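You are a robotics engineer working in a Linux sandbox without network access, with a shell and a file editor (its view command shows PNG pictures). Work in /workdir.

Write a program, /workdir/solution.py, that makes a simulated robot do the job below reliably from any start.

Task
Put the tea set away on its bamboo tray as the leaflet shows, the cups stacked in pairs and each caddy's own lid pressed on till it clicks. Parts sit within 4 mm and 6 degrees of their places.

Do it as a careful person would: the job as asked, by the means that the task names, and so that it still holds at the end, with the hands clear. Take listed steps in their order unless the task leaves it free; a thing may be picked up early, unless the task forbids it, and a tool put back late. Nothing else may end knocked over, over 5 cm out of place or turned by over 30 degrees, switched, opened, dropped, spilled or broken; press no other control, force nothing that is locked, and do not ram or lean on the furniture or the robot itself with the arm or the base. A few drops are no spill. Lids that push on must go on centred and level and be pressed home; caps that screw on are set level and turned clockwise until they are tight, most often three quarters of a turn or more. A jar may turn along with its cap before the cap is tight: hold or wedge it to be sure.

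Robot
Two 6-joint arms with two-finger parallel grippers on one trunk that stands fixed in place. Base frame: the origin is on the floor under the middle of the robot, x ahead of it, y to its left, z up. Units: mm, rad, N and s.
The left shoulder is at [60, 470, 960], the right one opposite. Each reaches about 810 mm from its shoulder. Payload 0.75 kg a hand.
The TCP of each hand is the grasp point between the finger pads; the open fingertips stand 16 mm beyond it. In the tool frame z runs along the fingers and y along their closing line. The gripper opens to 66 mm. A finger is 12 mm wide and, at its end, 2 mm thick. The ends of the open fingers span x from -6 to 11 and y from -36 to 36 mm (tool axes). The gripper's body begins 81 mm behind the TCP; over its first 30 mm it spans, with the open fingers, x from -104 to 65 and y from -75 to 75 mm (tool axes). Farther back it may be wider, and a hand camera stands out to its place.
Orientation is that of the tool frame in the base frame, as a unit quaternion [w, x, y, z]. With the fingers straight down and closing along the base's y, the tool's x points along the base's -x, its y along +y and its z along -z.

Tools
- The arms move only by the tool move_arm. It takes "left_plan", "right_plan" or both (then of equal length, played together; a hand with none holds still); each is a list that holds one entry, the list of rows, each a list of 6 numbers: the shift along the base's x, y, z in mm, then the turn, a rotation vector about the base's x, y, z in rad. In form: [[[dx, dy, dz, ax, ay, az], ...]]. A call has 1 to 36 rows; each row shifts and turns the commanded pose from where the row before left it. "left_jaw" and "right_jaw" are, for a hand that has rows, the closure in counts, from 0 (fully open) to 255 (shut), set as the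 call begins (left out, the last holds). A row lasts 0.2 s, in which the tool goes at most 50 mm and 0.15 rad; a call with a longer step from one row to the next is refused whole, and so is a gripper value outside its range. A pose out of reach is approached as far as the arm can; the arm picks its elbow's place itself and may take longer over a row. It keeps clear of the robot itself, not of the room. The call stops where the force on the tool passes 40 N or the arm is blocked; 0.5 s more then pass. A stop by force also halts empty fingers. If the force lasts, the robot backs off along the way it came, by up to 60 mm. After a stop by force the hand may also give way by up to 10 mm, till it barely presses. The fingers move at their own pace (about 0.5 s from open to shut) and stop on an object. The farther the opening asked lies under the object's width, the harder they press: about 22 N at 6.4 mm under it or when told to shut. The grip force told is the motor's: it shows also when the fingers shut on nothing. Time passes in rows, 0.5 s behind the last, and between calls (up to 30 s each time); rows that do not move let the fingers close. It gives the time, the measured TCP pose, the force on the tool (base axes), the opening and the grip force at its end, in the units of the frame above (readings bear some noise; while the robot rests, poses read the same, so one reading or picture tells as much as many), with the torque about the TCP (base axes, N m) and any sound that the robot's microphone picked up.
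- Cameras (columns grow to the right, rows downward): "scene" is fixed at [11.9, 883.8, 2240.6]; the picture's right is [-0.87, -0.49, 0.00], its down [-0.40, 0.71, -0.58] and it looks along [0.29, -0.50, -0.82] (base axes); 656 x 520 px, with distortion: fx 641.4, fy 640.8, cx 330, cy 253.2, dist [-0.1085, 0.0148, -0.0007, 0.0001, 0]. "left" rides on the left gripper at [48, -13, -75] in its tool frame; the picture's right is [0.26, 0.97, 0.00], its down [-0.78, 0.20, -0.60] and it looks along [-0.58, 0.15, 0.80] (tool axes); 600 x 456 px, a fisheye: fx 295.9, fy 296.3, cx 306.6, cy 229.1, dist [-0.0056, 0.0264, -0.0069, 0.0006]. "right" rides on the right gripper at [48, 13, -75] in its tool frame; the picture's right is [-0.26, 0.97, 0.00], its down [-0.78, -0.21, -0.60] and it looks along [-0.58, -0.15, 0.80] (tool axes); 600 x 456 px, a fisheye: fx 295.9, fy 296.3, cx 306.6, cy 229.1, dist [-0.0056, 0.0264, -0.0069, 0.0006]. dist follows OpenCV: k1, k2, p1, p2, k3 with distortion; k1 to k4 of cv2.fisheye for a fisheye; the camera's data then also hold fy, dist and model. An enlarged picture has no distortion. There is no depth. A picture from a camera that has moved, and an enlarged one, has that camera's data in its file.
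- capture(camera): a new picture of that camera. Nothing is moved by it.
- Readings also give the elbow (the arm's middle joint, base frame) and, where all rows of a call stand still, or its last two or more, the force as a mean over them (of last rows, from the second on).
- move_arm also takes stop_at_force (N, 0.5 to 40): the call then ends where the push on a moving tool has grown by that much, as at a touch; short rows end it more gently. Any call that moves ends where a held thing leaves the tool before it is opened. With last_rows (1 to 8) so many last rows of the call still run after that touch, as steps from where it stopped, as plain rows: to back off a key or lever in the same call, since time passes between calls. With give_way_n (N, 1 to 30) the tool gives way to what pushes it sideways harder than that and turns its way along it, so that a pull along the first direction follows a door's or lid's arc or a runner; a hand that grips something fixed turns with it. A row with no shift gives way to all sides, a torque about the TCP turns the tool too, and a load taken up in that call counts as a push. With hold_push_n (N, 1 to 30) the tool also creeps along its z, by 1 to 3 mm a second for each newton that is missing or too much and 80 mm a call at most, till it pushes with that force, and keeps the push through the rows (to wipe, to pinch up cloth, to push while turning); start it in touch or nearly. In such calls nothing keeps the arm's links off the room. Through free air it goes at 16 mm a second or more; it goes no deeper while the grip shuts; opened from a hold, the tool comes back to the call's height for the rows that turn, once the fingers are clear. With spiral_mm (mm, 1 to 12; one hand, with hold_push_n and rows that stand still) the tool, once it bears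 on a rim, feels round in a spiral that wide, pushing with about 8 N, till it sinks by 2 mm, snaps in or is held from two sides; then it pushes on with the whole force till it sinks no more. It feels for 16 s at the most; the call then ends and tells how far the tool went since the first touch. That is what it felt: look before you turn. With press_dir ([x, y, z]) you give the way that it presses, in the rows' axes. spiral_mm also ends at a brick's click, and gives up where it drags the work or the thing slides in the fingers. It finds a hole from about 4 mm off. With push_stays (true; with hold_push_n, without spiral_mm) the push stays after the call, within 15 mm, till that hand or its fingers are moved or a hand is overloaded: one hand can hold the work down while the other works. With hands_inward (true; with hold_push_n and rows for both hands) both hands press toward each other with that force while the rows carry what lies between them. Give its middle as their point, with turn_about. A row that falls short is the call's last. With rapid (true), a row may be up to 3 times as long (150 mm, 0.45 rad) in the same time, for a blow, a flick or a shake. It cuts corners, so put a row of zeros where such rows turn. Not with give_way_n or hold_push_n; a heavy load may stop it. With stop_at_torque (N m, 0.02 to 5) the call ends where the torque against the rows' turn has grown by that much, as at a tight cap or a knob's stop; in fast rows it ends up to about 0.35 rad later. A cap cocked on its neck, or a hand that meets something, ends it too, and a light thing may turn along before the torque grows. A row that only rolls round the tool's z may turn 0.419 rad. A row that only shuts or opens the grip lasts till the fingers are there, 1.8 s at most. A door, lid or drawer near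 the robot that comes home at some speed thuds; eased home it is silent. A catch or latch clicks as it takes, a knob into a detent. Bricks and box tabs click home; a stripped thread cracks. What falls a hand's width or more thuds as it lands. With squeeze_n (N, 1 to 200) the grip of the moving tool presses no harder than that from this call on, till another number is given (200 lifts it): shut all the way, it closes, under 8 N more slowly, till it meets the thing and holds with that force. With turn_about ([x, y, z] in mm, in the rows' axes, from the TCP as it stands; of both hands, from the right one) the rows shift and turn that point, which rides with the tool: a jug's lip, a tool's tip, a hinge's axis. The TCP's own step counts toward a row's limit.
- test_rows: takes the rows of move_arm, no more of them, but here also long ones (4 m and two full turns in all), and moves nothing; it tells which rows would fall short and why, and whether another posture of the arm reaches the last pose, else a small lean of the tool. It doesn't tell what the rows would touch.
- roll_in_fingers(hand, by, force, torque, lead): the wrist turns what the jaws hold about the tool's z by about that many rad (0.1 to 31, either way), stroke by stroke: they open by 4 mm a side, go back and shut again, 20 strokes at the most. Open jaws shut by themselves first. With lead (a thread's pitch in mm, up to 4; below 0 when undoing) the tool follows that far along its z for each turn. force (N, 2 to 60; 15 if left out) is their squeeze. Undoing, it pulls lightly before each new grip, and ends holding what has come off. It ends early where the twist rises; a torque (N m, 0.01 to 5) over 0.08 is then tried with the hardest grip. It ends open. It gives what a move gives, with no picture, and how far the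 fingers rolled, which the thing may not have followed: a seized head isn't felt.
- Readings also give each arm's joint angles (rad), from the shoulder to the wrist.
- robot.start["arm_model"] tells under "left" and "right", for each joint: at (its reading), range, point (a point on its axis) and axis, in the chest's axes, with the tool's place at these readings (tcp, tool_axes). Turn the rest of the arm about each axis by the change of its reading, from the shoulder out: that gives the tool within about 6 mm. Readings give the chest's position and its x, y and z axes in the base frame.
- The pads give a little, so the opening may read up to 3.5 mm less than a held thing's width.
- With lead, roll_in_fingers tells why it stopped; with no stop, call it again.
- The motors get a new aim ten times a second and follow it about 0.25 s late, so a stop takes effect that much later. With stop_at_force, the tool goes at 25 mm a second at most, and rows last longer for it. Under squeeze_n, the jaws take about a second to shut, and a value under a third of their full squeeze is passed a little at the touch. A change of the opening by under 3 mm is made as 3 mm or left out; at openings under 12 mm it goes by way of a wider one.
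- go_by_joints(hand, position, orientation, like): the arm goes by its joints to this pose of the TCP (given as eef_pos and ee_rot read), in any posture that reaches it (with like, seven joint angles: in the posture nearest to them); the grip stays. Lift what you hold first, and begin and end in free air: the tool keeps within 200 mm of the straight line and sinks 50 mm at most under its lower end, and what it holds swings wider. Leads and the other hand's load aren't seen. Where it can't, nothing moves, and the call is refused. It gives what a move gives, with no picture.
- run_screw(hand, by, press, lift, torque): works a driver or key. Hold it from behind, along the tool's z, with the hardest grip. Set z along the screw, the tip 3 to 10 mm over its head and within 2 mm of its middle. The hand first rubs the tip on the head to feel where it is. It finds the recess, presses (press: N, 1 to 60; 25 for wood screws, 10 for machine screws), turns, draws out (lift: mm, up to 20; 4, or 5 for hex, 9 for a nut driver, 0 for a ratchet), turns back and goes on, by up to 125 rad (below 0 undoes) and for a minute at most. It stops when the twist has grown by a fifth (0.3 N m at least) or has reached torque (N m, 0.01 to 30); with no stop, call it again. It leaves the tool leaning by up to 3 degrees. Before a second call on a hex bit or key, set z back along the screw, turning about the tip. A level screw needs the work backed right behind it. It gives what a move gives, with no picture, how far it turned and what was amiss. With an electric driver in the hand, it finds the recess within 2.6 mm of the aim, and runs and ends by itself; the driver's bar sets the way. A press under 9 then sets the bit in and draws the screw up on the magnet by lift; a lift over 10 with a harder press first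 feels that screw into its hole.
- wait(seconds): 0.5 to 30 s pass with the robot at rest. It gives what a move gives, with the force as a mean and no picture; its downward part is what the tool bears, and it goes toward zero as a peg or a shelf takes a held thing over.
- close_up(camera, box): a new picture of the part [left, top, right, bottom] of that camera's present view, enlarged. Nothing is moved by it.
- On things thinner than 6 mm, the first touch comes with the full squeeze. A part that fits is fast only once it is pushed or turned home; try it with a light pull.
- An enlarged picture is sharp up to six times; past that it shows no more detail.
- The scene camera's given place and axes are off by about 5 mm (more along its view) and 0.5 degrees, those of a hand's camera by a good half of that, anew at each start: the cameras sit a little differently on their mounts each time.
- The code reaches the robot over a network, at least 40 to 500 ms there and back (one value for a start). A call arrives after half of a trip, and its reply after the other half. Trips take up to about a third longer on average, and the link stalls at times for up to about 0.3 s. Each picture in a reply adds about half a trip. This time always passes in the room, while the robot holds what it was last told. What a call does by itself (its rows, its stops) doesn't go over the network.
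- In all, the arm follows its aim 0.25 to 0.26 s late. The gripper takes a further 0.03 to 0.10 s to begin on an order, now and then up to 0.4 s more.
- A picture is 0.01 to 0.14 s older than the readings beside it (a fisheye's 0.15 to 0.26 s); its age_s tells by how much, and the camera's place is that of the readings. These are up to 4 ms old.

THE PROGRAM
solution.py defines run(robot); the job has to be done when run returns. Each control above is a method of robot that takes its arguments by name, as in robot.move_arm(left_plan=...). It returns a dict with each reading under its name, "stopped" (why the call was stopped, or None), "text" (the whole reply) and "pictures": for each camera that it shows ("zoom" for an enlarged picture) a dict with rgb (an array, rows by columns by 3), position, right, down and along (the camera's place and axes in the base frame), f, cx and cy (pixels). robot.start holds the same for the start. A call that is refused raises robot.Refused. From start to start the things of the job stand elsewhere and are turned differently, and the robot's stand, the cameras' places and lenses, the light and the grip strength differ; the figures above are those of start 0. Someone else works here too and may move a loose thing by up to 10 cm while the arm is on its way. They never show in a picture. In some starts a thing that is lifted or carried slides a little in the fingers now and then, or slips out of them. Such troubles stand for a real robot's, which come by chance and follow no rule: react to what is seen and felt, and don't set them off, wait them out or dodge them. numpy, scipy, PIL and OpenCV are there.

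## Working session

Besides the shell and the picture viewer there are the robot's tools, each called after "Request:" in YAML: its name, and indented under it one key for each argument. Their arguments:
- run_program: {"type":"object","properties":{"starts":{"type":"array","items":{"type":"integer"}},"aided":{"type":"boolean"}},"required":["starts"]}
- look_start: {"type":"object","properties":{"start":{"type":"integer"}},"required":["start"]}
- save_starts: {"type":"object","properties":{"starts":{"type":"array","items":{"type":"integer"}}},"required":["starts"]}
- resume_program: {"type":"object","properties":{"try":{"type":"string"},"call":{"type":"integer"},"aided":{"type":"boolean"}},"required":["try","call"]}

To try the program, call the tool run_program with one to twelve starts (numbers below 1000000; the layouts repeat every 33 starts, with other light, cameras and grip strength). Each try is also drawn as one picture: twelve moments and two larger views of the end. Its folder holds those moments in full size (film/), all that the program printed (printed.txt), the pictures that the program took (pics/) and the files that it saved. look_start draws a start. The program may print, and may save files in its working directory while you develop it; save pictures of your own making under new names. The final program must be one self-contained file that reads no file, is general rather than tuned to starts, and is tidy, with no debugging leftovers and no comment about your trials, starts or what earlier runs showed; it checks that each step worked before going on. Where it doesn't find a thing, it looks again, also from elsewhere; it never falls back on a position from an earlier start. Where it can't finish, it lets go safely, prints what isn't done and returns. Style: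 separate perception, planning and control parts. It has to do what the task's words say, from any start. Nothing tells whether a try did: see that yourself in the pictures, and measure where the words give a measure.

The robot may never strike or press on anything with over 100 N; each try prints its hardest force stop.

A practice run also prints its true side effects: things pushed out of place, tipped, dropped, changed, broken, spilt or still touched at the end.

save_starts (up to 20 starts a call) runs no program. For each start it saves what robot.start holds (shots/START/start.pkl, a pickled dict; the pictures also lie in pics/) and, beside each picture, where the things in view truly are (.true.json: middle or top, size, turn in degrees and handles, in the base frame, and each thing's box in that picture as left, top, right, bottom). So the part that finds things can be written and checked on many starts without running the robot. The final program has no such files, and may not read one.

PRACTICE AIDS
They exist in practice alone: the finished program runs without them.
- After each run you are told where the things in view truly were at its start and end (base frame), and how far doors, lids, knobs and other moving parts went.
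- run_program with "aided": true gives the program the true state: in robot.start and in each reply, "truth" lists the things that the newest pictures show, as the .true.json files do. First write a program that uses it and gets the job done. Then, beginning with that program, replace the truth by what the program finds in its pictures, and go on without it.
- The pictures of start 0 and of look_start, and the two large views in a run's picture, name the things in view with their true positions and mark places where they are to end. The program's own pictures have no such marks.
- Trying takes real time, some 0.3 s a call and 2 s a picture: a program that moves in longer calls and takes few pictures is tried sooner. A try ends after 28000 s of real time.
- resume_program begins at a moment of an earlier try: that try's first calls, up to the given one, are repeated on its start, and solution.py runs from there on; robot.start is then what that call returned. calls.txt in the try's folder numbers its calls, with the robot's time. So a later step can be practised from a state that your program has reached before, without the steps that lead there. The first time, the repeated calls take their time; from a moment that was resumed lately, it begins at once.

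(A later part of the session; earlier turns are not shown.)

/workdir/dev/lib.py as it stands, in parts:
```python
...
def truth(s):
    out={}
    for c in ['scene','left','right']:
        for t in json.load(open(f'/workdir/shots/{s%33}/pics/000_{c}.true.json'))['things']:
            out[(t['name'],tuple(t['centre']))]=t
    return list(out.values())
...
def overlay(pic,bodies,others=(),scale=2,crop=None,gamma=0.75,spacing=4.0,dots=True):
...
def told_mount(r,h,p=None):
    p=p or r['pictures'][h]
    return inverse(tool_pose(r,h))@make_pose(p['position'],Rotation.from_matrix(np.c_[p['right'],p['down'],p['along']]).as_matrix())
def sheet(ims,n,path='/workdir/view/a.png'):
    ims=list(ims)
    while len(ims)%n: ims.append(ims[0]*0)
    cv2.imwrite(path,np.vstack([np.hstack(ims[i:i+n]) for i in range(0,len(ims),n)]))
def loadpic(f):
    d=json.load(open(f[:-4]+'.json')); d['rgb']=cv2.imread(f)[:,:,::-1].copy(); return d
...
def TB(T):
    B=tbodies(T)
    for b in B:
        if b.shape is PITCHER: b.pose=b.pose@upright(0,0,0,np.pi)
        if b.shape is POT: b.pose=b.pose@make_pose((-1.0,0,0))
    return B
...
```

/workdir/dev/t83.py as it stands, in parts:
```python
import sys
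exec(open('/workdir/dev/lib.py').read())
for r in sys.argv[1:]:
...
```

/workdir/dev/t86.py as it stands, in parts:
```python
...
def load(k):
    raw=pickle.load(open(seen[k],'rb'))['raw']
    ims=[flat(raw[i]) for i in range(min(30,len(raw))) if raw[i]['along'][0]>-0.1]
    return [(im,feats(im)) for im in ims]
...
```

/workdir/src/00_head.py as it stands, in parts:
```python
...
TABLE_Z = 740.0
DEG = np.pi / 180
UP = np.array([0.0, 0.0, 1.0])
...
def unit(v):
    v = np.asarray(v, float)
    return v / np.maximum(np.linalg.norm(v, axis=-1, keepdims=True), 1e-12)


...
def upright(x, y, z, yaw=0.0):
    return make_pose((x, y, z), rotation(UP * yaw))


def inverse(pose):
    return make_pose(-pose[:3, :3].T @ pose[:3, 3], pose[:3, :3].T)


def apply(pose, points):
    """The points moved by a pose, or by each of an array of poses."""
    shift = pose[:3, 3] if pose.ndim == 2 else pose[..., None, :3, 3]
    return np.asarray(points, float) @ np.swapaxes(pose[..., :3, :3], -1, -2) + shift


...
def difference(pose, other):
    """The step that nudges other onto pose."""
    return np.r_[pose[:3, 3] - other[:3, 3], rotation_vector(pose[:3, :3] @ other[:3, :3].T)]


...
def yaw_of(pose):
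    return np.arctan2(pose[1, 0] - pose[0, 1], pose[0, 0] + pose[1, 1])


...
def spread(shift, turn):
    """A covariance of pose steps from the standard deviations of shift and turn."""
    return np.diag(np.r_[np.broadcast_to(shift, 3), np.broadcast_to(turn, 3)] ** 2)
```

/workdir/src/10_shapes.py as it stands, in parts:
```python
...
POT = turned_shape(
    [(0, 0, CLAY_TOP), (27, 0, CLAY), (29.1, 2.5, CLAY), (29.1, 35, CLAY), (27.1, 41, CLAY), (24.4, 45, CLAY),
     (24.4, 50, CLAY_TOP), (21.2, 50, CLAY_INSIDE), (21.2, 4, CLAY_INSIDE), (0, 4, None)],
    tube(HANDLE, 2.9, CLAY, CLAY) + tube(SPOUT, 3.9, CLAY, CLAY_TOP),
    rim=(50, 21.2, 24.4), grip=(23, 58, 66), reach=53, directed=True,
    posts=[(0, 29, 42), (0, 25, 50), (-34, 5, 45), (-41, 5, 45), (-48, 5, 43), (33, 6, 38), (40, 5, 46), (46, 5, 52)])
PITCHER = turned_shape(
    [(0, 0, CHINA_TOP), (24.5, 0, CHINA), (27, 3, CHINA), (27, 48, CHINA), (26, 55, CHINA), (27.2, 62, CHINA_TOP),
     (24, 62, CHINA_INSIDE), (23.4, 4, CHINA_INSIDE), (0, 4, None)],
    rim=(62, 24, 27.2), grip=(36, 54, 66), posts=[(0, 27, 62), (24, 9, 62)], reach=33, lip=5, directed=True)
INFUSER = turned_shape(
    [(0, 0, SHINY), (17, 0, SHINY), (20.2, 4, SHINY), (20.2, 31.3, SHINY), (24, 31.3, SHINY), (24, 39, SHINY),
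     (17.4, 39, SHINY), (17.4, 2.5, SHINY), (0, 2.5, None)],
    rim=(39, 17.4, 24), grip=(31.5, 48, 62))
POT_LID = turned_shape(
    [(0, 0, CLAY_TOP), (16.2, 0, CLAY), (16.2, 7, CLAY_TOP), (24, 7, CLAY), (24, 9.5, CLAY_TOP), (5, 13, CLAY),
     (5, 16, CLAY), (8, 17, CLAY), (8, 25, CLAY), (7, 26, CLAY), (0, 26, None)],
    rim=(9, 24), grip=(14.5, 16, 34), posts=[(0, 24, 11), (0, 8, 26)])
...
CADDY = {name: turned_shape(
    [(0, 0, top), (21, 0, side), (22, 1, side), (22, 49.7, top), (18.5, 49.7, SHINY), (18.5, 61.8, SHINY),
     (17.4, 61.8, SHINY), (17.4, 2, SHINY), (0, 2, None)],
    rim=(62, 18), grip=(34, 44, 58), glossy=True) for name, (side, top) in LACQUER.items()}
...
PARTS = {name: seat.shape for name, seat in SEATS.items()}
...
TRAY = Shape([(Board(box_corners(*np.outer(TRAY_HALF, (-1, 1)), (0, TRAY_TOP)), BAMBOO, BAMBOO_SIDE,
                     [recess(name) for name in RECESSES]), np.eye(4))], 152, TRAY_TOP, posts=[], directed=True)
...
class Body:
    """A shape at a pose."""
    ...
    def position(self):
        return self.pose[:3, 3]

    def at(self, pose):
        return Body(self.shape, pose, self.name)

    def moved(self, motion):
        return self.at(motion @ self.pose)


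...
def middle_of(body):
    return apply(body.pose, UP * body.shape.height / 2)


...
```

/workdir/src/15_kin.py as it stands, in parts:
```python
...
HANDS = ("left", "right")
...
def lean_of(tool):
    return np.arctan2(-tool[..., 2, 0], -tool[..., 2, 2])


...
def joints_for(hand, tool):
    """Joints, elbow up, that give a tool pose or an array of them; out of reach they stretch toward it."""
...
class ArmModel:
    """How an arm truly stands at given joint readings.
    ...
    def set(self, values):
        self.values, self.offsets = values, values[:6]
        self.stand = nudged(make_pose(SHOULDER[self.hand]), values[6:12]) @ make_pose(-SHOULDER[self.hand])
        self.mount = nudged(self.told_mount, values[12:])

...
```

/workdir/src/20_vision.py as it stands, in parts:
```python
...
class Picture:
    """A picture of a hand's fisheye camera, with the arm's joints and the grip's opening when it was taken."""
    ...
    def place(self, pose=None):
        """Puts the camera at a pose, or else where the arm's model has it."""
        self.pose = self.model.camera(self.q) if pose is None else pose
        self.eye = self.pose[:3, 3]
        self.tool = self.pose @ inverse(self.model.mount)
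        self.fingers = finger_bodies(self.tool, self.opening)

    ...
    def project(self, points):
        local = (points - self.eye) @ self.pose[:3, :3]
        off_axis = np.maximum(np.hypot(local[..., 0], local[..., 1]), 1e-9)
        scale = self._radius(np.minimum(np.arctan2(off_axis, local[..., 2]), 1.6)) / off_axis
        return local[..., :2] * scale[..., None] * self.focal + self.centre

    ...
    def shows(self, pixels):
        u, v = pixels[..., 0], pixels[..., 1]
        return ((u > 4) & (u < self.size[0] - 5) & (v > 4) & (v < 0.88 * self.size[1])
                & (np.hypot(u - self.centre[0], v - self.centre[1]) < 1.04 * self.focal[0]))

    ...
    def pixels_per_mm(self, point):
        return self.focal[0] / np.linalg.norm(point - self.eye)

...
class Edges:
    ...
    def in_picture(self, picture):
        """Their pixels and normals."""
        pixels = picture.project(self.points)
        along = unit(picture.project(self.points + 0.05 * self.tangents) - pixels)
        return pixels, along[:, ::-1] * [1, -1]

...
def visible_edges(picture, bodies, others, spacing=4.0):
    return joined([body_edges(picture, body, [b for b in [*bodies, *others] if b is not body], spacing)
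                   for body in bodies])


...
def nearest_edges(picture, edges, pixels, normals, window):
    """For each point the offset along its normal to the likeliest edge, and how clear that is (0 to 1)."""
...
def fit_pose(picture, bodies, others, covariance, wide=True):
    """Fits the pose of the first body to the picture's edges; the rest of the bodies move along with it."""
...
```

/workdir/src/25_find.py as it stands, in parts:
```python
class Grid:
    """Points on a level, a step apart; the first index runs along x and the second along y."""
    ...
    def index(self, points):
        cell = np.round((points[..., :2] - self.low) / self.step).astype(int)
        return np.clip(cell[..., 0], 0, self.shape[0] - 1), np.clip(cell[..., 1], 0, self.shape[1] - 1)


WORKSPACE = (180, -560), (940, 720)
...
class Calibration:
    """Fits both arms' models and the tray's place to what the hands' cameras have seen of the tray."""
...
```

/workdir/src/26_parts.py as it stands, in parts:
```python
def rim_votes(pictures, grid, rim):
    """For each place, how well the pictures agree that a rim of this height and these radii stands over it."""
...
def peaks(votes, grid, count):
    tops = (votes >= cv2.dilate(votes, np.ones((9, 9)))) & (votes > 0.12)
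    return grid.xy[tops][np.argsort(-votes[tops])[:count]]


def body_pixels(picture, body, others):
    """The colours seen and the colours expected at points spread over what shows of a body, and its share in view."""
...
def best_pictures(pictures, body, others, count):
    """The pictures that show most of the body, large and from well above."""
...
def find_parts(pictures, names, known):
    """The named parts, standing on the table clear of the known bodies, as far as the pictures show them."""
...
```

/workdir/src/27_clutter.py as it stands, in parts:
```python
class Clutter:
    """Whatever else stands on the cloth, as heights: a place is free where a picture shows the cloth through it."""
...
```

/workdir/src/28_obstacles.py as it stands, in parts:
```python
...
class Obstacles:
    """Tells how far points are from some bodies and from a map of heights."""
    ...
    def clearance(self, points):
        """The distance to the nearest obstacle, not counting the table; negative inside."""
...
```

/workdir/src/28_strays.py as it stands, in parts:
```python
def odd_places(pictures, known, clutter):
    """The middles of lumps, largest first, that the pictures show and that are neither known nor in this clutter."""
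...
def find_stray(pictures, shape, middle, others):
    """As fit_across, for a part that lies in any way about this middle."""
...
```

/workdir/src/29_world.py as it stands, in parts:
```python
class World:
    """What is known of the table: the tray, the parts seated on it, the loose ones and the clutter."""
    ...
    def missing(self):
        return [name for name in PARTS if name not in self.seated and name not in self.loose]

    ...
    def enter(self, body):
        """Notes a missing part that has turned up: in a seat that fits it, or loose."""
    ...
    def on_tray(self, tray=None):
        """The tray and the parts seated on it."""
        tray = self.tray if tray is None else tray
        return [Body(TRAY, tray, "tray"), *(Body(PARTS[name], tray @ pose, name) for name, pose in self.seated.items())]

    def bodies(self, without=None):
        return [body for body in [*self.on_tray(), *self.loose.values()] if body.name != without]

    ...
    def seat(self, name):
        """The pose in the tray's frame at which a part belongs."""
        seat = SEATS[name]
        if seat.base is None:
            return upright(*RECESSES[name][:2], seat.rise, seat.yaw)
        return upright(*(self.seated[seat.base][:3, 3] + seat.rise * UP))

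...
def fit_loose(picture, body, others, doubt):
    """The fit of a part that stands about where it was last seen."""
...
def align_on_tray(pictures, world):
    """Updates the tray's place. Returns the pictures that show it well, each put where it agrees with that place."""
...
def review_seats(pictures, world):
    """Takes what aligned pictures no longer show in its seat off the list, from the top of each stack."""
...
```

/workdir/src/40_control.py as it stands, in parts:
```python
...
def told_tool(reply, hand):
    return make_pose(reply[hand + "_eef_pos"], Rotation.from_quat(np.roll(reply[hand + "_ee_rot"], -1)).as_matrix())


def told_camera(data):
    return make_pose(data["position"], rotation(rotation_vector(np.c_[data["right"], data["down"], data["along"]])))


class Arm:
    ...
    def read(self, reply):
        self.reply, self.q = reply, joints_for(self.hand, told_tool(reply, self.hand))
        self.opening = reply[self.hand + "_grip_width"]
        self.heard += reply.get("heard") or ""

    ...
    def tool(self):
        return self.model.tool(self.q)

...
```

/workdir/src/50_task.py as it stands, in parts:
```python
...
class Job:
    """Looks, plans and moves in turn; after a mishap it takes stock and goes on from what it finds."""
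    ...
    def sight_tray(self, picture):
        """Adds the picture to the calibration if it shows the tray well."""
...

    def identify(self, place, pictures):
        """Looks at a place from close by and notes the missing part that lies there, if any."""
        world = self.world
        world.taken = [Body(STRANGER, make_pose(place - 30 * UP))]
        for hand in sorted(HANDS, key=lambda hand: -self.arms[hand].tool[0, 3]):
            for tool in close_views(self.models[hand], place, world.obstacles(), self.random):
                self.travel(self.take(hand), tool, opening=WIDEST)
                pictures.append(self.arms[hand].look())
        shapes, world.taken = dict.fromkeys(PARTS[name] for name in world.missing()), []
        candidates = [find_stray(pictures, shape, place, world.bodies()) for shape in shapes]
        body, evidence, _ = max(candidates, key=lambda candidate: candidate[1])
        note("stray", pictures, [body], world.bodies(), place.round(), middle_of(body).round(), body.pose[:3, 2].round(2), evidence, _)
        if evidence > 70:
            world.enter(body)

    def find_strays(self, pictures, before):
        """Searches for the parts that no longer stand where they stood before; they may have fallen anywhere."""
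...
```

```bash
cd /workdir && cat > dev/rp.py <<'EOF'
# offline replay of the first survey of a clean run (pictures only)
exec(open('/workdir/dev/lib.py').read())
def replay(run,n=28):
    fs=sorted(glob.glob('/workdir/runs/%s/pics/*.png'%run)); fs=[f for f in fs if '/000_' not in f]
    S=pickle.load(open('/workdir/shots/0/start.pkl','rb'))
    job=Job.__new__(Job); job.models={h:ArmModel(h,inverse(told_tool(S,h))@told_camera(S['pictures'][h])) for h in HANDS}
    job.calibration=Calibration(job.models); job.world=World(); job.doubted=set()
    def pic(f,opening=66):
        d=loadpic(f); h='left' if 'left' in f[-9:] else 'right'
        p=Picture(d,job.models[h],joints_for(h,told_camera(d)@inverse(job.models[h].told_mount)),opening); p.number=int(f.split('/')[-1][:3]); return p
    P=[]
    for f in fs[:n]:
        P.append(pic(f)); job.sight_tray(P[-1])
    for p in P: p.place()
    job.world.tray=job.world.first_tray=job.calibration.tray
    return job,P,pic,fs
def gauge(job,s):
    B=TB(truth(s)); G=job.world.tray@inverse([b for b in B if b.shape is TRAY][0].pose)
    return [b.at(G@b.pose) for b in B]
EOF
cat > dev/t87.py <<'EOF'
exec(open('/workdir/dev/rp.py').read())
job,P,pic,fs=replay('032_start7033'); w=job.world
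print(w.tray[:3,3],yaw_of(w.tray)/DEG,len(job.calibration.sightings))
T=gauge(job,7033)
for b in T: print(b.name,b.position)
_ex=examine
def examine(p,b,o):
    r=_ex(p,b,o); t=min(T,key=lambda t:np.linalg.norm(t.position-r[0].position))
    print('   ',[n for n in PARTS if PARTS[n] is b.shape][0],r[0].position,'%.2f'%r[1],'|',t.name,np.linalg.norm(t.position-r[0].position).round(1)); return r
f=find_parts(P,list(PARTS),w.on_tray())
for n,b in f.items(): print(n,b.position)
EOF
python dev/t87.py
```

```text
[528.83  19.85 740.  ] 81.13265855956895 22
bamboo tea tray [528.83  19.85 740.  ]
small clay pot [654.75 279.99 740.  ]
steel infuser [472.4  203.72 740.  ]
clay pot lid [509.21 284.81 740.  ]
small pitcher [373.31 243.49 740.  ]
tasting cup [343.66  93.42 740.  ]
tasting cup [340.85  11.42 740.  ]
tasting cup [375.04 -70.51 740.  ]
tasting cup [ 349.5  -270.57  740.  ]
green caddy [ 306.13 -112.67  740.  ]
red caddy [ 574.28 -176.04  740.  ]
green caddy lid [ 560.54 -290.08  740.  ]
red caddy lid [ 425.46 -253.39  740.  ]
    pot [654.04 279.6  740.  ] 0.82 | small clay pot 0.8
    pot [367.66 249.88 740.  ] 0.09 | small pitcher 8.5
    pitcher [371.75 243.42 740.  ] 0.77 | small pitcher 1.6
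    pitcher [635.37 265.3  740.  ] 0.02 | small clay pot 24.3
    infuser [471.3  205.16 740.  ] 0.59 | steel infuser 1.8
    infuser [663.29 285.84 740.  ] 0.11 | small clay pot 10.3
    infuser [338.18   8.87 740.  ] 0.43 | tasting cup 3.7
    infuser [383.22 555.36 740.  ] 0.38 | clay pot lid 298.4
    pot lid [509.84 284.8  740.  ] 0.74 | clay pot lid 0.6
    pot lid [ 427.43 -254.13  740.  ] 0.14 | red caddy lid 2.1
    pot lid [384.72 572.76 740.  ] 0.36 | clay pot lid 313.7
    pot lid [ 349.7  -270.89  740.  ] 0.17 | tasting cup 0.4
    outer cup [339.47  11.31 740.  ] 0.85 | tasting cup 1.4
    outer cup [374.27 -69.79 740.  ] 0.87 | tasting cup 1.0
    outer cup [342.8   93.47 740.  ] 0.88 | tasting cup 0.9
    outer cup [ 349.77 -271.8   740.  ] 0.82 | tasting cup 1.3
    outer cup [476.49 208.43 740.  ] 0.28 | steel infuser 6.2
    outer cup [385.2  555.85 740.  ] 0.14 | clay pot lid 298.1
    outer cup [669.38 293.85 740.  ] 0.10 | small clay pot 20.2
    green caddy [ 574.94 -175.6   740.  ] 0.15 | red caddy 0.8
    green caddy [643.69 266.91 740.  ] 0.00 | small clay pot 17.1
    green caddy [ 305.39 -112.59  740.  ] 0.70 | green caddy 0.7
    green caddy [376.09 239.89 740.  ] 0.19 | small pitcher 4.6
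    green caddy [385.61 539.4  740.  ] 0.40 | clay pot lid 283.0
    red caddy [ 574.97 -175.63  740.  ] 0.79 | red caddy 0.8
    red caddy [642.93 267.15 740.  ] 0.23 | small clay pot 17.5
    red caddy [ 305.32 -112.58  740.  ] 0.08 | green caddy 0.8
    red caddy [376.09 239.99 740.  ] -0.03 | small pitcher 4.5
    red caddy [385.61 539.41 740.  ] 0.01 | clay pot lid 283.0
    green lid [ 425.87 -252.8   740.  ] -0.20 | red caddy lid 0.7
    green lid [ 348.81 -267.    740.  ] 0.31 | tasting cup 3.6
    green lid [ 559.38 -290.56  740.  ] 0.70 | green caddy lid 1.3
    green lid [506.45 281.72 740.  ] -0.05 | clay pot lid 4.1
    green lid [ 352.11 -282.66  740.  ] 0.19 | tasting cup 12.4
    red lid [ 425.91 -252.86  740.  ] 0.84 | red caddy lid 0.7
    red lid [ 348.81 -267.04  740.  ] 0.15 | tasting cup 3.6
    red lid [ 559.35 -290.46  740.  ] -0.29 | green caddy lid 1.3
    red lid [506.59 282.17 740.  ] 0.36 | clay pot lid 3.7
    red lid [ 352.26 -282.67  740.  ] 0.04 | tasting cup 12.4
outer cup [342.8   93.47 740.  ]
inner cup [374.27 -69.79 740.  ]
outer top cup [339.47  11.31 740.  ]
red lid [ 425.91 -252.86  740.  ]
inner top cup [ 349.77 -271.8   740.  ]
red caddy [ 574.97 -175.63  740.  ]
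pitcher [371.75 243.42 740.  ]
pot [654.04 279.6  740.  ]
pot lid [509.84 284.8  740.  ]
green caddy [ 305.39 -112.59  740.  ]
infuser [471.3  205.16 740.  ]
green lid [ 559.38 -290.56  740.  ]
```

```bash
cd /workdir && cat > dev/t88.py <<'EOF'
exec(open('/workdir/dev/rp.py').read())
job,P,pic,fs=replay('032_start7033'); w=job.world
pickle.dump((job.calibration.tray,{h:job.models[h].values for h in HANDS}),open('/tmp/cal7033.pkl','wb'))
caps=[l.split()[:2] for l in open('runs/032_start7033/calls.txt') if 'capture' in l]
print(len(caps),len(fs))
T=gauge(job,7033); lid=[b for b in T if b.shape is POT_LID][0]
ims=[]
for f,c in list(zip(fs,caps))[53:61]:
    p=pic(f); print(p.number,c,p.tool[:3,3],lean_of(p.tool)/DEG)
    ims.append(put(overlay(p,[lid],scale=1),'%d call %s %ss'%(p.number,*c)))
sheet([cv2.resize(i,None,fx=.75,fy=.75,interpolation=cv2.INTER_AREA) for i in ims],4)
EOF
python dev/t88.py
```

```text
87 87
176 ['146', '296.6'] [479.47 -25.45 856.17] 25.120807788337252
186 ['156', '309.4'] [481.3  -27.87 820.34] 25.982737699919902
190 ['159', '313.1'] [481.42 -28.31 853.97] 26.131655910704602
192 ['161', '317.9'] [512.46 285.71 828.4 ] 0.08848846410004639
196 ['165', '325.0'] [487.01  21.33 921.24] 14.414131740196853
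198 ['167', '326.5'] [523.5   95.42 926.59] 6.944174082041473
201 ['169', '329.9'] [447.02  58.38 963.39] 16.52009651395999
203 ['171', '332.3'] [540.5  227.   943.31] 17.448659325907276
```

View /workdir/view/a.png

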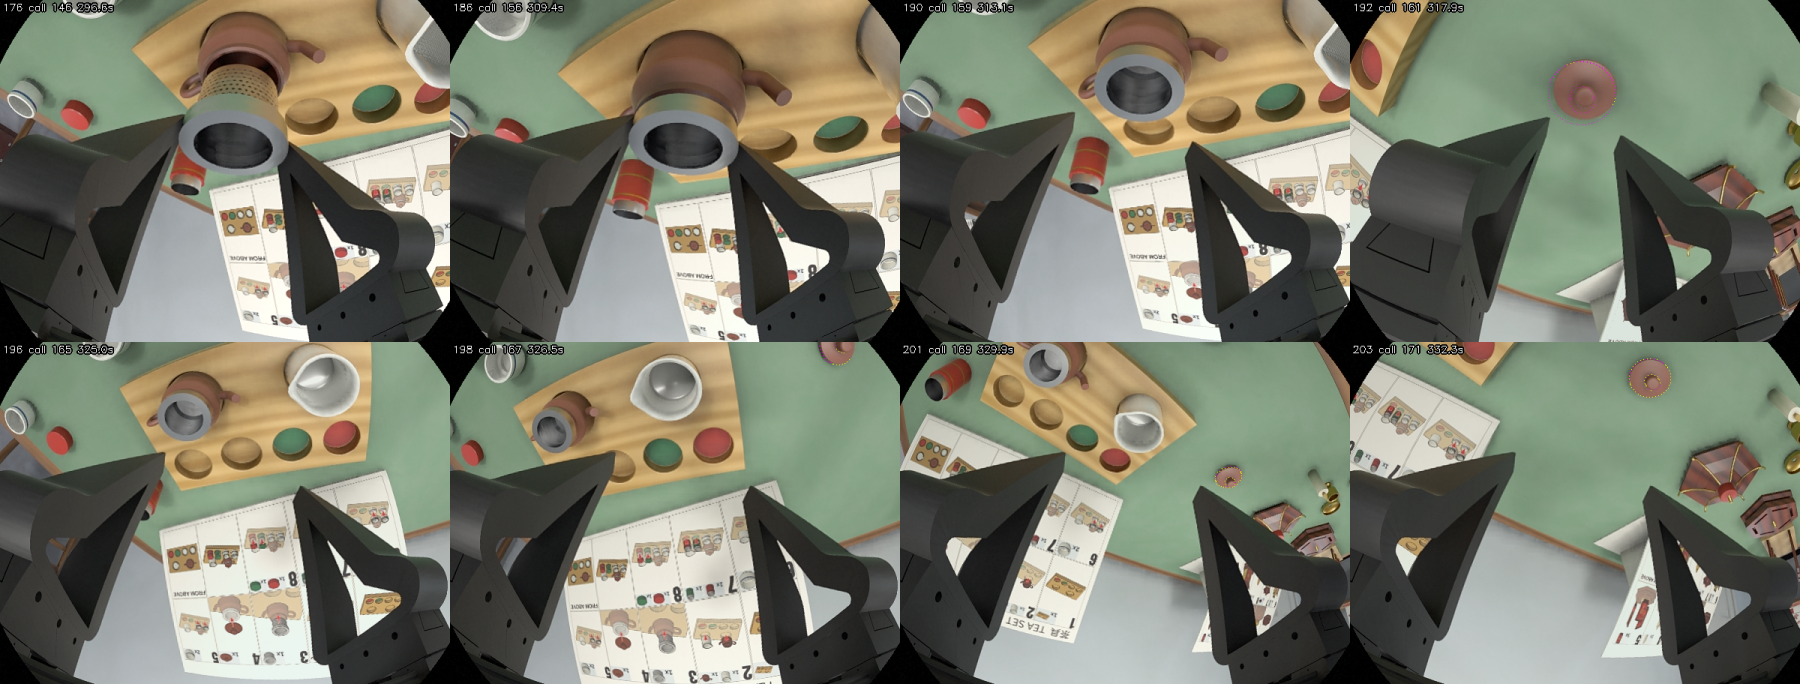

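```bash
cd /workdir && cat > dev/t89.py <<'EOF'
exec(open('/workdir/dev/rp.py').read())
job,P,pic,fs=replay('032_start7033',0) if 0 else replay('032_start7033'); w=job.world
T=gauge(job,7033); lid=Body(POT_LID,upright(509.84,284.8,740),'pot lid')
p=pic([f for f in fs if '/192_' in f][0],34)
print(p.gains, p.eye-lid.position)
ims=[]
for opening in (33,34,35):
    p.opening=opening; p.place()
    fit=fit_loose(p,lid,w.on_tray(),5); print(fit.support,fit.count,difference(fit.pose,lid.pose))
ims=[overlay(p,[lid],scale=4,crop=450,dots=False),overlay(p,[lid],scale=4,crop=450),overlay(p,[lid.at(fit.pose)],scale=4,crop=450)]
e=visible_edges(p,[lid],[]); own=e.moved(inverse(lid.pose)).points
px,n=e.in_picture(p); m,c=nearest_edges(p,e,px,n,4)
for o,k,mm,cc in list(zip(own,e.contrast,m,c))[::4]: print(np.hypot(*o[:2]).round(1),o[2].round(1),k,round(mm,1),round(cc,2))
sheet(ims,3)
EOF
python dev/t89.py
```

```text
[0.72 0.77 0.74] [-36.99 -31.69 162.86]
0.2600251027023476 120 [-4.12 -1.54 -0.43 -0.    0.    0.  ]
0.2600251027023476 120 [-4.12 -1.54 -0.43 -0.    0.    0.  ]
0.2600251027023476 120 [-4.12 -1.54 -0.43 -0.    0.    0.  ]
24.0 7.0 [ 24. -37. -23.] 2.0 0.0
24.0 7.0 [-24. -68. -53.] -0.0 0.0
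24.0 7.0 [-24. -68. -53.] 2.4 0.0
24.0 7.0 [-24. -68. -53.] -4.2 0.95
24.0 7.0 [-24. -68. -53.] -1.5 0.28
24.0 7.0 [-24. -68. -53.] 2.0 0.33
24.0 7.0 [ 24. -37. -23.] -3.8 0.0
24.0 9.5 [ 24. -37. -23.] 3.7 0.0
24.0 9.5 [ 24. -37. -23.] 1.8 0.0
24.0 9.5 [ 24. -37. -23.] 0.4 0.0
24.0 9.5 [ 24. -37. -23.] -2.7 0.0
24.0 9.5 [ 24. -37. -23.] 1.4 1.0
24.0 9.5 [ 24. -37. -23.] -1.8 1.0
24.0 9.5 [ 24. -37. -23.] 3.2 0.0
24.0 9.5 [48. 31. 30.] -4.2 0.0
24.0 9.5 [48. 31. 30.] -4.2 0.0
24.0 9.5 [48. 31. 30.] -3.1 1.0
24.0 9.5 [48. 31. 30.] -0.6 1.0
24.0 9.5 [48. 31. 30.] 2.9 0.9
24.0 9.5 [ 24. -37. -23.] -0.8 0.0
24.0 9.5 [ 24. -37. -23.] -0.1 0.0
24.0 9.5 [ 24. -37. -23.] 3.3 0.0
24.0 9.5 [ 24. -37. -23.] -2.9 0.0
8.0 17.0 [-48. -31. -30.] 3.2 0.29
8.0 17.0 [-48. -31. -30.] -3.5 0.39
8.0 17.0 [-48. -31. -30.] -1.5 0.0
8.0 25.0 [-48. -31. -30.] 1.9 0.13
8.0 25.0 [-48. -31. -30.] 1.1 0.56
8.0 25.0 [-48. -31. -30.] -0.3 0.0
24.0 8.2 [-24.  37.  23.] -3.8 0.0
8.0 18.3 [48. 31. 30.] -2.3 0.0
```

View /workdir/view/a.png

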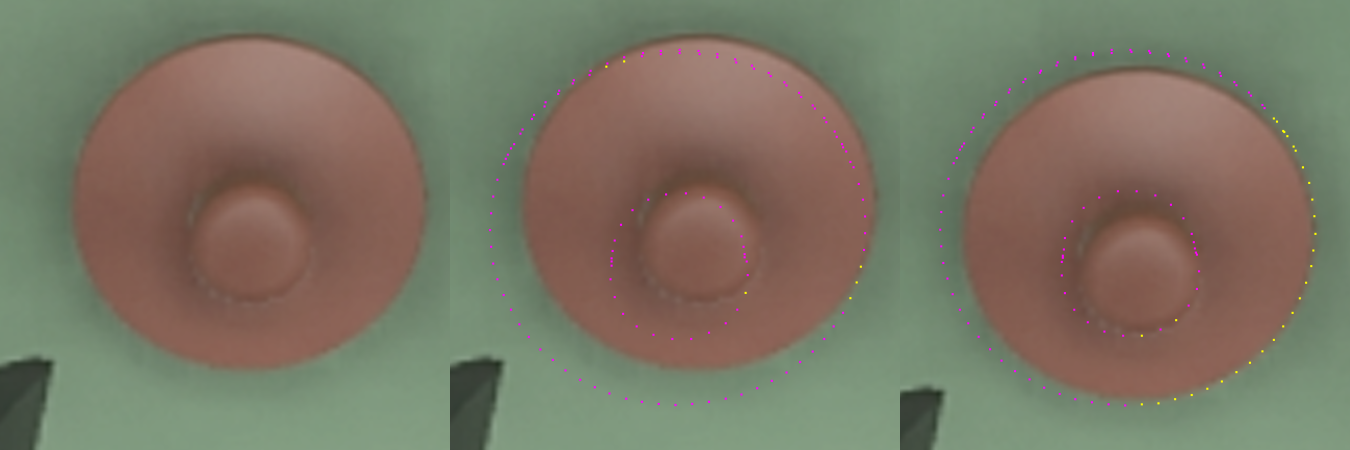

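```bash
cd /workdir && cat > dev/t90.py <<'EOF'
exec(open('/workdir/dev/rp.py').read())
job,P,pic,fs=replay('032_start7033'); w=job.world
T=gauge(job,7033); lid=[b for b in T if b.shape is POT_LID][0]
for h in HANDS: print(h,job.models[h].values[:6].round(3),job.models[h].values[6:])
caps=[l.split()[:2] for l in open('runs/032_start7033/calls.txt') if 'capture' in l]
for f,c in zip(fs,caps):
    p=pic(f,34 if '/192_' in f else 66); age=json.load(open(f[:-4]+'.json'))['age_s']
    s='%3d %s %s age %.2f tool %s q %s'%(p.number,c[1],p.model.hand[0],age,p.tool[:3,3].round(),p.q)
    if p.number==192:
        fit=fit_pose(p,[lid],[],spread((5,5,10),0.01)); print('LID',fit.support,difference(fit.pose,lid.pose))
    if p.number>=186 or p.number<0:
        fit=fit_pose(p,[Body(TRAY,w.tray)],[b for b in T if b.shape is not TRAY and b.shape not in (POT,PITCHER,INFUSER)],spread((4,4,6),0.01))
        print(s,'tray %.2f %d'%(fit.support,fit.count),difference(fit.pose,w.tray)[:3].round(1))
EOF
python dev/t90.py
```

```text
left [-0.01 -0.   -0.    0.02  0.02 -0.04] [-0.01  0.53  2.1   0.    0.   -0.    1.72 -1.45 -0.09 -0.01 -0.01 -0.  ]
right [ 0.01 -0.    0.01 -0.   -0.01 -0.  ] [ 0.01 -0.53  3.28 -0.    0.    0.    2.86  1.64 -2.35 -0.01 -0.   -0.  ]
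186 309.4 l age 0.26 tool [481. -28. 820.] q [-0.86  0.95  0.92 -0.03  0.8   0.06] tray 0.56 704 [-0.8  0.8  0.5]
190 313.1 l age 0.25 tool [481. -28. 854.] q [-0.86  0.9   0.9  -0.03  0.87  0.07] tray 0.76 688 [-0.5  0.6  1.6]
LID 0.5330923772348307 [-2.08  1.86 -9.54  0.   -0.    0.  ]
192 317.9 l age 0.25 tool [512. 286. 828.] q [-0.38  0.62  1.44 -0.02  1.06 -0.77] tray 0.83 93 [-1.4  2.4 -9.7]
196 325.0 l age 0.24 tool [487.  21. 921.] q [-0.81  0.89  0.65  0.    1.33 -0.08] tray 0.75 640 [-0.5  0.3 -0.3]
198 326.5 l age 0.25 tool [524.  95. 927.] q [-0.68  0.91  0.58 -0.02  1.51  0.01] tray 0.71 477 [-0.1  0.7 -0.6]
201 329.9 l age 0.24 tool [447.  58. 963.] q [-0.91  0.73  0.81  0.25  1.49 -1.21] tray 0.81 523 [ 0.1  1.1 -0.4]
203 332.3 l age 0.25 tool [541. 227. 943.] q [-0.55  0.55  1.2   0.25  1.21 -1.  ] tray 0.77 84 [ 0.8  0.3 -2.3]
205 337.0 l age 0.23 tool [515. 429. 941.] q [ 0.    0.18  1.82 -0.31  0.78  0.72] tray 0.64 143 [ 1.3  1.2 -0.1]
207 342.8 l age 0.24 tool [421. 371. 964.] q [-0.29  0.1   1.78  0.04  1.24 -1.57] tray 0.00 0 [0. 0. 0.]
210 350.1 l age 0.25 tool [426. 317. 958.] q [-0.38  0.17  1.7  -0.04  1.26  0.95] tray 0.85 467 [ 0.7  1.  -0.8]
212 354.1 l age 0.26 tool [245. 422. 959.] q [-0.27 -0.54  2.42 -0.    1.2  -0.23] tray 0.00 0 [0. 0. 0.]
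214 357.6 l age 0.25 tool [283. 169. 966.] q [-0.97  0.09  1.78  0.07  1.25 -1.44] tray 0.78 150 [ 0.8  1.6 -1.2]
217 365.9 r age 0.23 tool [500. -50. 918.] q [ 0.79  0.88  0.66 -0.09  1.4   0.45] tray 0.73 490 [-0.6  0.1  0.4]
219 367.9 r age 0.21 tool [498.   7. 902.] q [0.82 0.91 0.69 0.01 1.16 0.01] tray 0.78 611 [-0.5  0.2 -0.1]
222 370.0 r age 0.22 tool [402. -35. 964.] q [ 0.93  0.51  1.2  -0.09  1.14  0.33] tray 0.83 549 [-0.5 -0.8 -0.6]
224 373.6 r age 0.21 tool [ 515. -133.  946.] q [ 0.76  0.68  0.98 -0.37  1.34  1.25] tray 0.99 138 [-1.1  0.3 -1.1]
226 376.3 r age 0.23 tool [ 551. -379.  958.] q [ 0.23  0.32  1.53 -0.15  0.98  0.46] tray 0.00 0 [0. 0. 0.]
228 379.5 r age 0.21 tool [ 374. -475.  955.] q [-0.01 -0.08  2.03 -0.01  1.19  1.07] tray 0.00 0 [0. 0. 0.]
230 386.4 r age 0.22 tool [ 419. -379.  961.] q [ 0.2   0.08  1.82  0.09  1.22 -1.19] tray 0.86 347 [-0.7  0.2 -0.2]
232 389.1 r age 0.22 tool [ 303. -419.  957.] q [ 0.17 -0.36  2.3   0.05  1.11 -0.4 ] tray 1.00 40 [-0.6  0.3 -1.2]
235 392.1 r age 0.23 tool [ 284. -117.  954.] q [ 1.02  0.21  1.66 -0.04  1.22  0.62] tray 0.82 430 [-1.2 -0.6  0.6]
237 405.9 r age 0.21 tool [511.  51. 863.] q [ 0.92  1.09  0.53 -0.26  1.03  0.52] tray 0.72 723 [-0.7  0.5  0.4]
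239 407.6 r age 0.21 tool [534.  49. 875.] q [ 0.85  1.03  0.64 -0.12  0.85  0.23] tray 0.84 533 [0.8 1.6 0.8]
241 411.0 r age 0.23 tool [567.  18. 870.] q [ 0.63  1.08  0.61  0.62  0.9  -0.96] tray 0.77 493 [-0.7  1.  -0.2]
245 420.5 l age 0.26 tool [552. 133. 870.] q [-0.59  0.79  1.   -0.04  1.09  0.14] tray 0.61 452 [ 0.1  0.5 -0.3]
247 424.7 l age 0.23 tool [521.  80. 876.] q [-0.81  1.07  0.46  0.34  1.54 -1.42] tray 0.79 484 [ 0.7  0.5 -0.6]
249 431.8 l age 0.25 tool [590. 147. 890.] q [-0.39  1.    0.6  -0.5   1.38  1.35] tray 0.82 527 [-0.5 -0.2 -0.1]
252 445.4 l age 0.24 tool [573.  99. 881.] q [-0.46  1.01  0.64 -0.57  1.28  1.32] tray 0.80 570 [ 0.4 -0.9 -1.8]
254 448.8 l age 0.24 tool [534.  85. 861.] q [-0.67  0.78  1.08 -0.05  0.91  0.13] tray 0.74 566 [-0.1  0.6  0.3]
256 452.9 l age 0.24 tool [508.  43. 876.] q [-0.91  0.95  0.76  0.52  1.25 -1.32] tray 0.78 639 [-0.   0.7  0.5]
259 462.2 r age 0.22 tool [529.  -2. 882.] q [ 0.78  0.95  0.71 -0.01  1.04  0.05] tray 0.81 615 [-0.9  0.1  0.1]
261 464.1 r age 0.21 tool [545. -12. 871.] q [ 0.71  1.08  0.47  0.15  1.21 -0.38] tray 0.82 609 [-0.5  0.5  0.6]
263 468.0 r age 0.21 tool [502.  23. 868.] q [ 0.95  1.02  0.65 -0.42  1.1   0.93] tray 0.69 706 [-0.7  0.4  0. ]
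```

```bash
cd /workdir && cat > dev/t91.py <<'EOF'
exec(open('/workdir/dev/rp.py').read())
job,P,pic,fs=replay('032_start7033'); w=job.world
T=gauge(job,7033)
w.loose=find_parts(P,list(PARTS),w.on_tray()); w.first_clutter=w.clutter=Clutter(P,w.bodies())
for n in ('pot','pitcher','infuser'): w.seated[n]=w.seat(n); del w.loose[n]
before=list(w.loose.values())
num=lambda f:int(f.split('/')[-1][:3])
Q=[pic(f) for f in fs if 196<=num(f)<=235]; X=[pic(f) for f in fs if num(f)>235]
al=align_on_tray(Q,w); review_seats(al,w); print(list(w.seated))
pickle.dump((job.models,w,before,T,[(p.number,p.pose) for p in Q]),open('/tmp/s7033.pkl','wb')) if 0 else None
_ex=examine
def examine(p,b,o):
    r=_ex(p,b,o); t=min(T,key=lambda t:np.linalg.norm(t.position-r[0].position))
    if b.shape in CADDY.values(): print('   ',[n for n in PARTS if PARTS[n] is b.shape][0],r[0].position,'%.2f'%r[1],'|',t.name,np.linalg.norm(t.position-r[0].position).round(1),[q.number for q in best_pictures(p,b,o,3)])
    return r
w.loose=find_parts(Q,[n for n in PARTS if n not in w.seated],w.on_tray())
for n,b in w.loose.items(): print(n,b.position,min(np.linalg.norm(o.position-b.position) for o in before if o.shape is b.shape).round(1))
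print('missing',w.missing())
w.clutter=Clutter(Q,w.bodies())
def identify(place,pictures):
    print('identify',place,w.missing())
    pictures+=X[:6]; del X[:6]
    for shape in dict.fromkeys(PARTS[n] for n in w.missing()):
        b,e,s=find_stray(pictures,shape,place,w.bodies()); print('  ->',middle_of(b),b.pose[:3,2],e,s, 'on tray',apply(inverse(w.tray),middle_of(b)))
        if e>70: w.enter(b)
job.identify=identify
job.find_strays(Q,before)
EOF
python dev/t91.py
```

```text
['pot', 'pitcher', 'infuser']
    green caddy [ 574.09 -177.15  740.  ] 0.09 | red caddy 1.1 [224, 217, 222]
    green caddy [ 335.06 -252.32  740.  ] 0.41 | tasting cup 23.3 [235]
    green caddy [355.48 -79.88 740.  ] 0.43 | tasting cup 21.7 [235]
    green caddy [326.13  25.72 740.  ] 0.42 | tasting cup 20.5 [214]
    green caddy [ 305.31 -113.88  740.  ] 0.58 | green caddy 1.5 [235]
    red caddy [ 574.13 -177.14  740.  ] 0.77 | red caddy 1.1 [224, 217, 222]
    red caddy [ 334.81 -252.32  740.  ] 0.02 | tasting cup 23.4 [235]
    red caddy [355.47 -79.87 740.  ] 0.04 | tasting cup 21.7 [235]
    red caddy [326.24  25.75 740.  ] 0.03 | tasting cup 20.5 [214]
    red caddy [ 305.28 -113.9   740.  ] 0.01 | green caddy 1.5 [235]
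red lid [ 425.23 -253.94  740.  ] 1.3
red caddy [ 574.13 -177.14  740.  ] 1.7
outer cup [ 349.32 -272.14  740.  ] 0.6
inner cup [343.53  94.93 740.  ] 1.6
outer top cup [374.22 -70.47 740.  ] 0.7
inner top cup [339.95  13.4  740.  ] 2.1
green lid [ 560.58 -291.13  740.  ] 1.3
pot lid [509.68 286.18 740.  ] 1.4
green caddy [ 305.31 -113.88  740.  ] 1.3
missing []
```

```bash
cd /workdir && cat > dev/t92.py <<'EOF'
exec(open('/workdir/dev/rp.py').read())
job,P,pic,fs=replay('032_start7033'); w=job.world
T=gauge(job,7033)
w.loose=find_parts(P,list(PARTS),w.on_tray()); w.first_clutter=w.clutter=Clutter(P,w.bodies())
for n in ('pot','pitcher','infuser'): w.seated[n]=w.seat(n); del w.loose[n]
before=list(w.loose.values())
num=lambda f:int(f.split('/')[-1][:3])
Q=[pic(f) for f in fs if 196<=num(f)<=235]; X=[pic(f) for f in fs if num(f)>235]
al=align_on_tray(Q,w)
g=[b for b in T if b.shape is CADDY['green']][0]
for p in Q:
    px=p.project(g.position+20*UP)
    if p.shows(px): print(p.number,px,'worth %.2f'%(p.pixels_per_mm(g.position)*unit(p.eye-g.position)[2]),'share %.2f'%body_pixels(p,g,w.on_tray())[2], 'near',np.linalg.norm(g.position[:2]-p.eye[:2])/(p.eye[2]-802))
grid=Grid(*WORKSPACE,2.5); v=rim_votes(Q,grid,CADDY['green'].rim)*(Obstacles(w.on_tray()).clearance(grid.at(TABLE_Z+5))>14)
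for xy in peaks(v,grid,9): print(xy,v[grid.index(xy)].round(3))
known=[b for b in before if b.shape is not g.shape]+w.on_tray()
print('odd',odd_places(Q,known,w.first_clutter))
ims=[put(overlay(p,[g],scale=1),str(p.number)) for p in [Q[-1],Q[-5],Q[8],Q[9],X[0],X[3],X[6],X[9]]]
sheet([cv2.resize(i,None,fx=.75,fy=.75,interpolation=cv2.INTER_AREA) for i in ims],4)
w.loose={b.name:b for b in before if b.shape is not g.shape}
for place in odd_places(Q,known,w.first_clutter)+[apply(w.tray@w.seat('green caddy'),31*UP),middle_of(g)]:
    b,e,s=find_stray(Q+X,g.shape,place,w.bodies()); print(place,'->',middle_of(b),b.pose[:3,2],round(e),round(s,2), 'on tray',apply(inverse(w.tray),middle_of(b)))
EOF
python dev/t92.py
```

```text
210 [123.02 294.45] worth 0.27 share 0.00 near 2.1001897725782674
230 [458.12 228.3 ] worth 0.44 share 0.00 near 1.424231680062543
232 [524.85 173.28] worth 0.44 share 0.00 near 1.4589560604400091
235 [300.84 105.59] worth 0.95 share 1.00 near 0.35848375535267635
[ 575.  -177.5] 0.674
[ 335.  -252.5] 0.527
[355. -80.] 0.393
[325.  25.] 0.363
[ 305. -115.] 0.329
[ 730. -180.] 0.319
[ 735. -215.] 0.292
[345.  70.] 0.284
[ 692.5 -187.5] 0.281
odd [array([569.45,  98.93, 785.74]), array([558.  ,  45.4 , 780.55])]
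[569.45  98.93 785.74] -> [569.45  98.93 785.74] [0. 0. 1.] 0 0 on tray [ 84.39 -29.33  45.74]
[558.    45.4  780.55] -> [567.98  44.48 749.47] [ 0.01  0.   -1.  ] 45 0.39 on tray [ 30.33 -35.99   9.47]
[576.41  46.01 781.  ] -> [576.41  46.01 781.  ] [0. 0. 1.] 0 0 on tray [ 33.1 -44.1  41. ]
[ 306.13 -112.67  770.9 ] -> [ 305.52 -113.73  769.81] [-0.   -0.01  1.  ] 38 0.61 on tray [-165.25  199.94   29.81]
```

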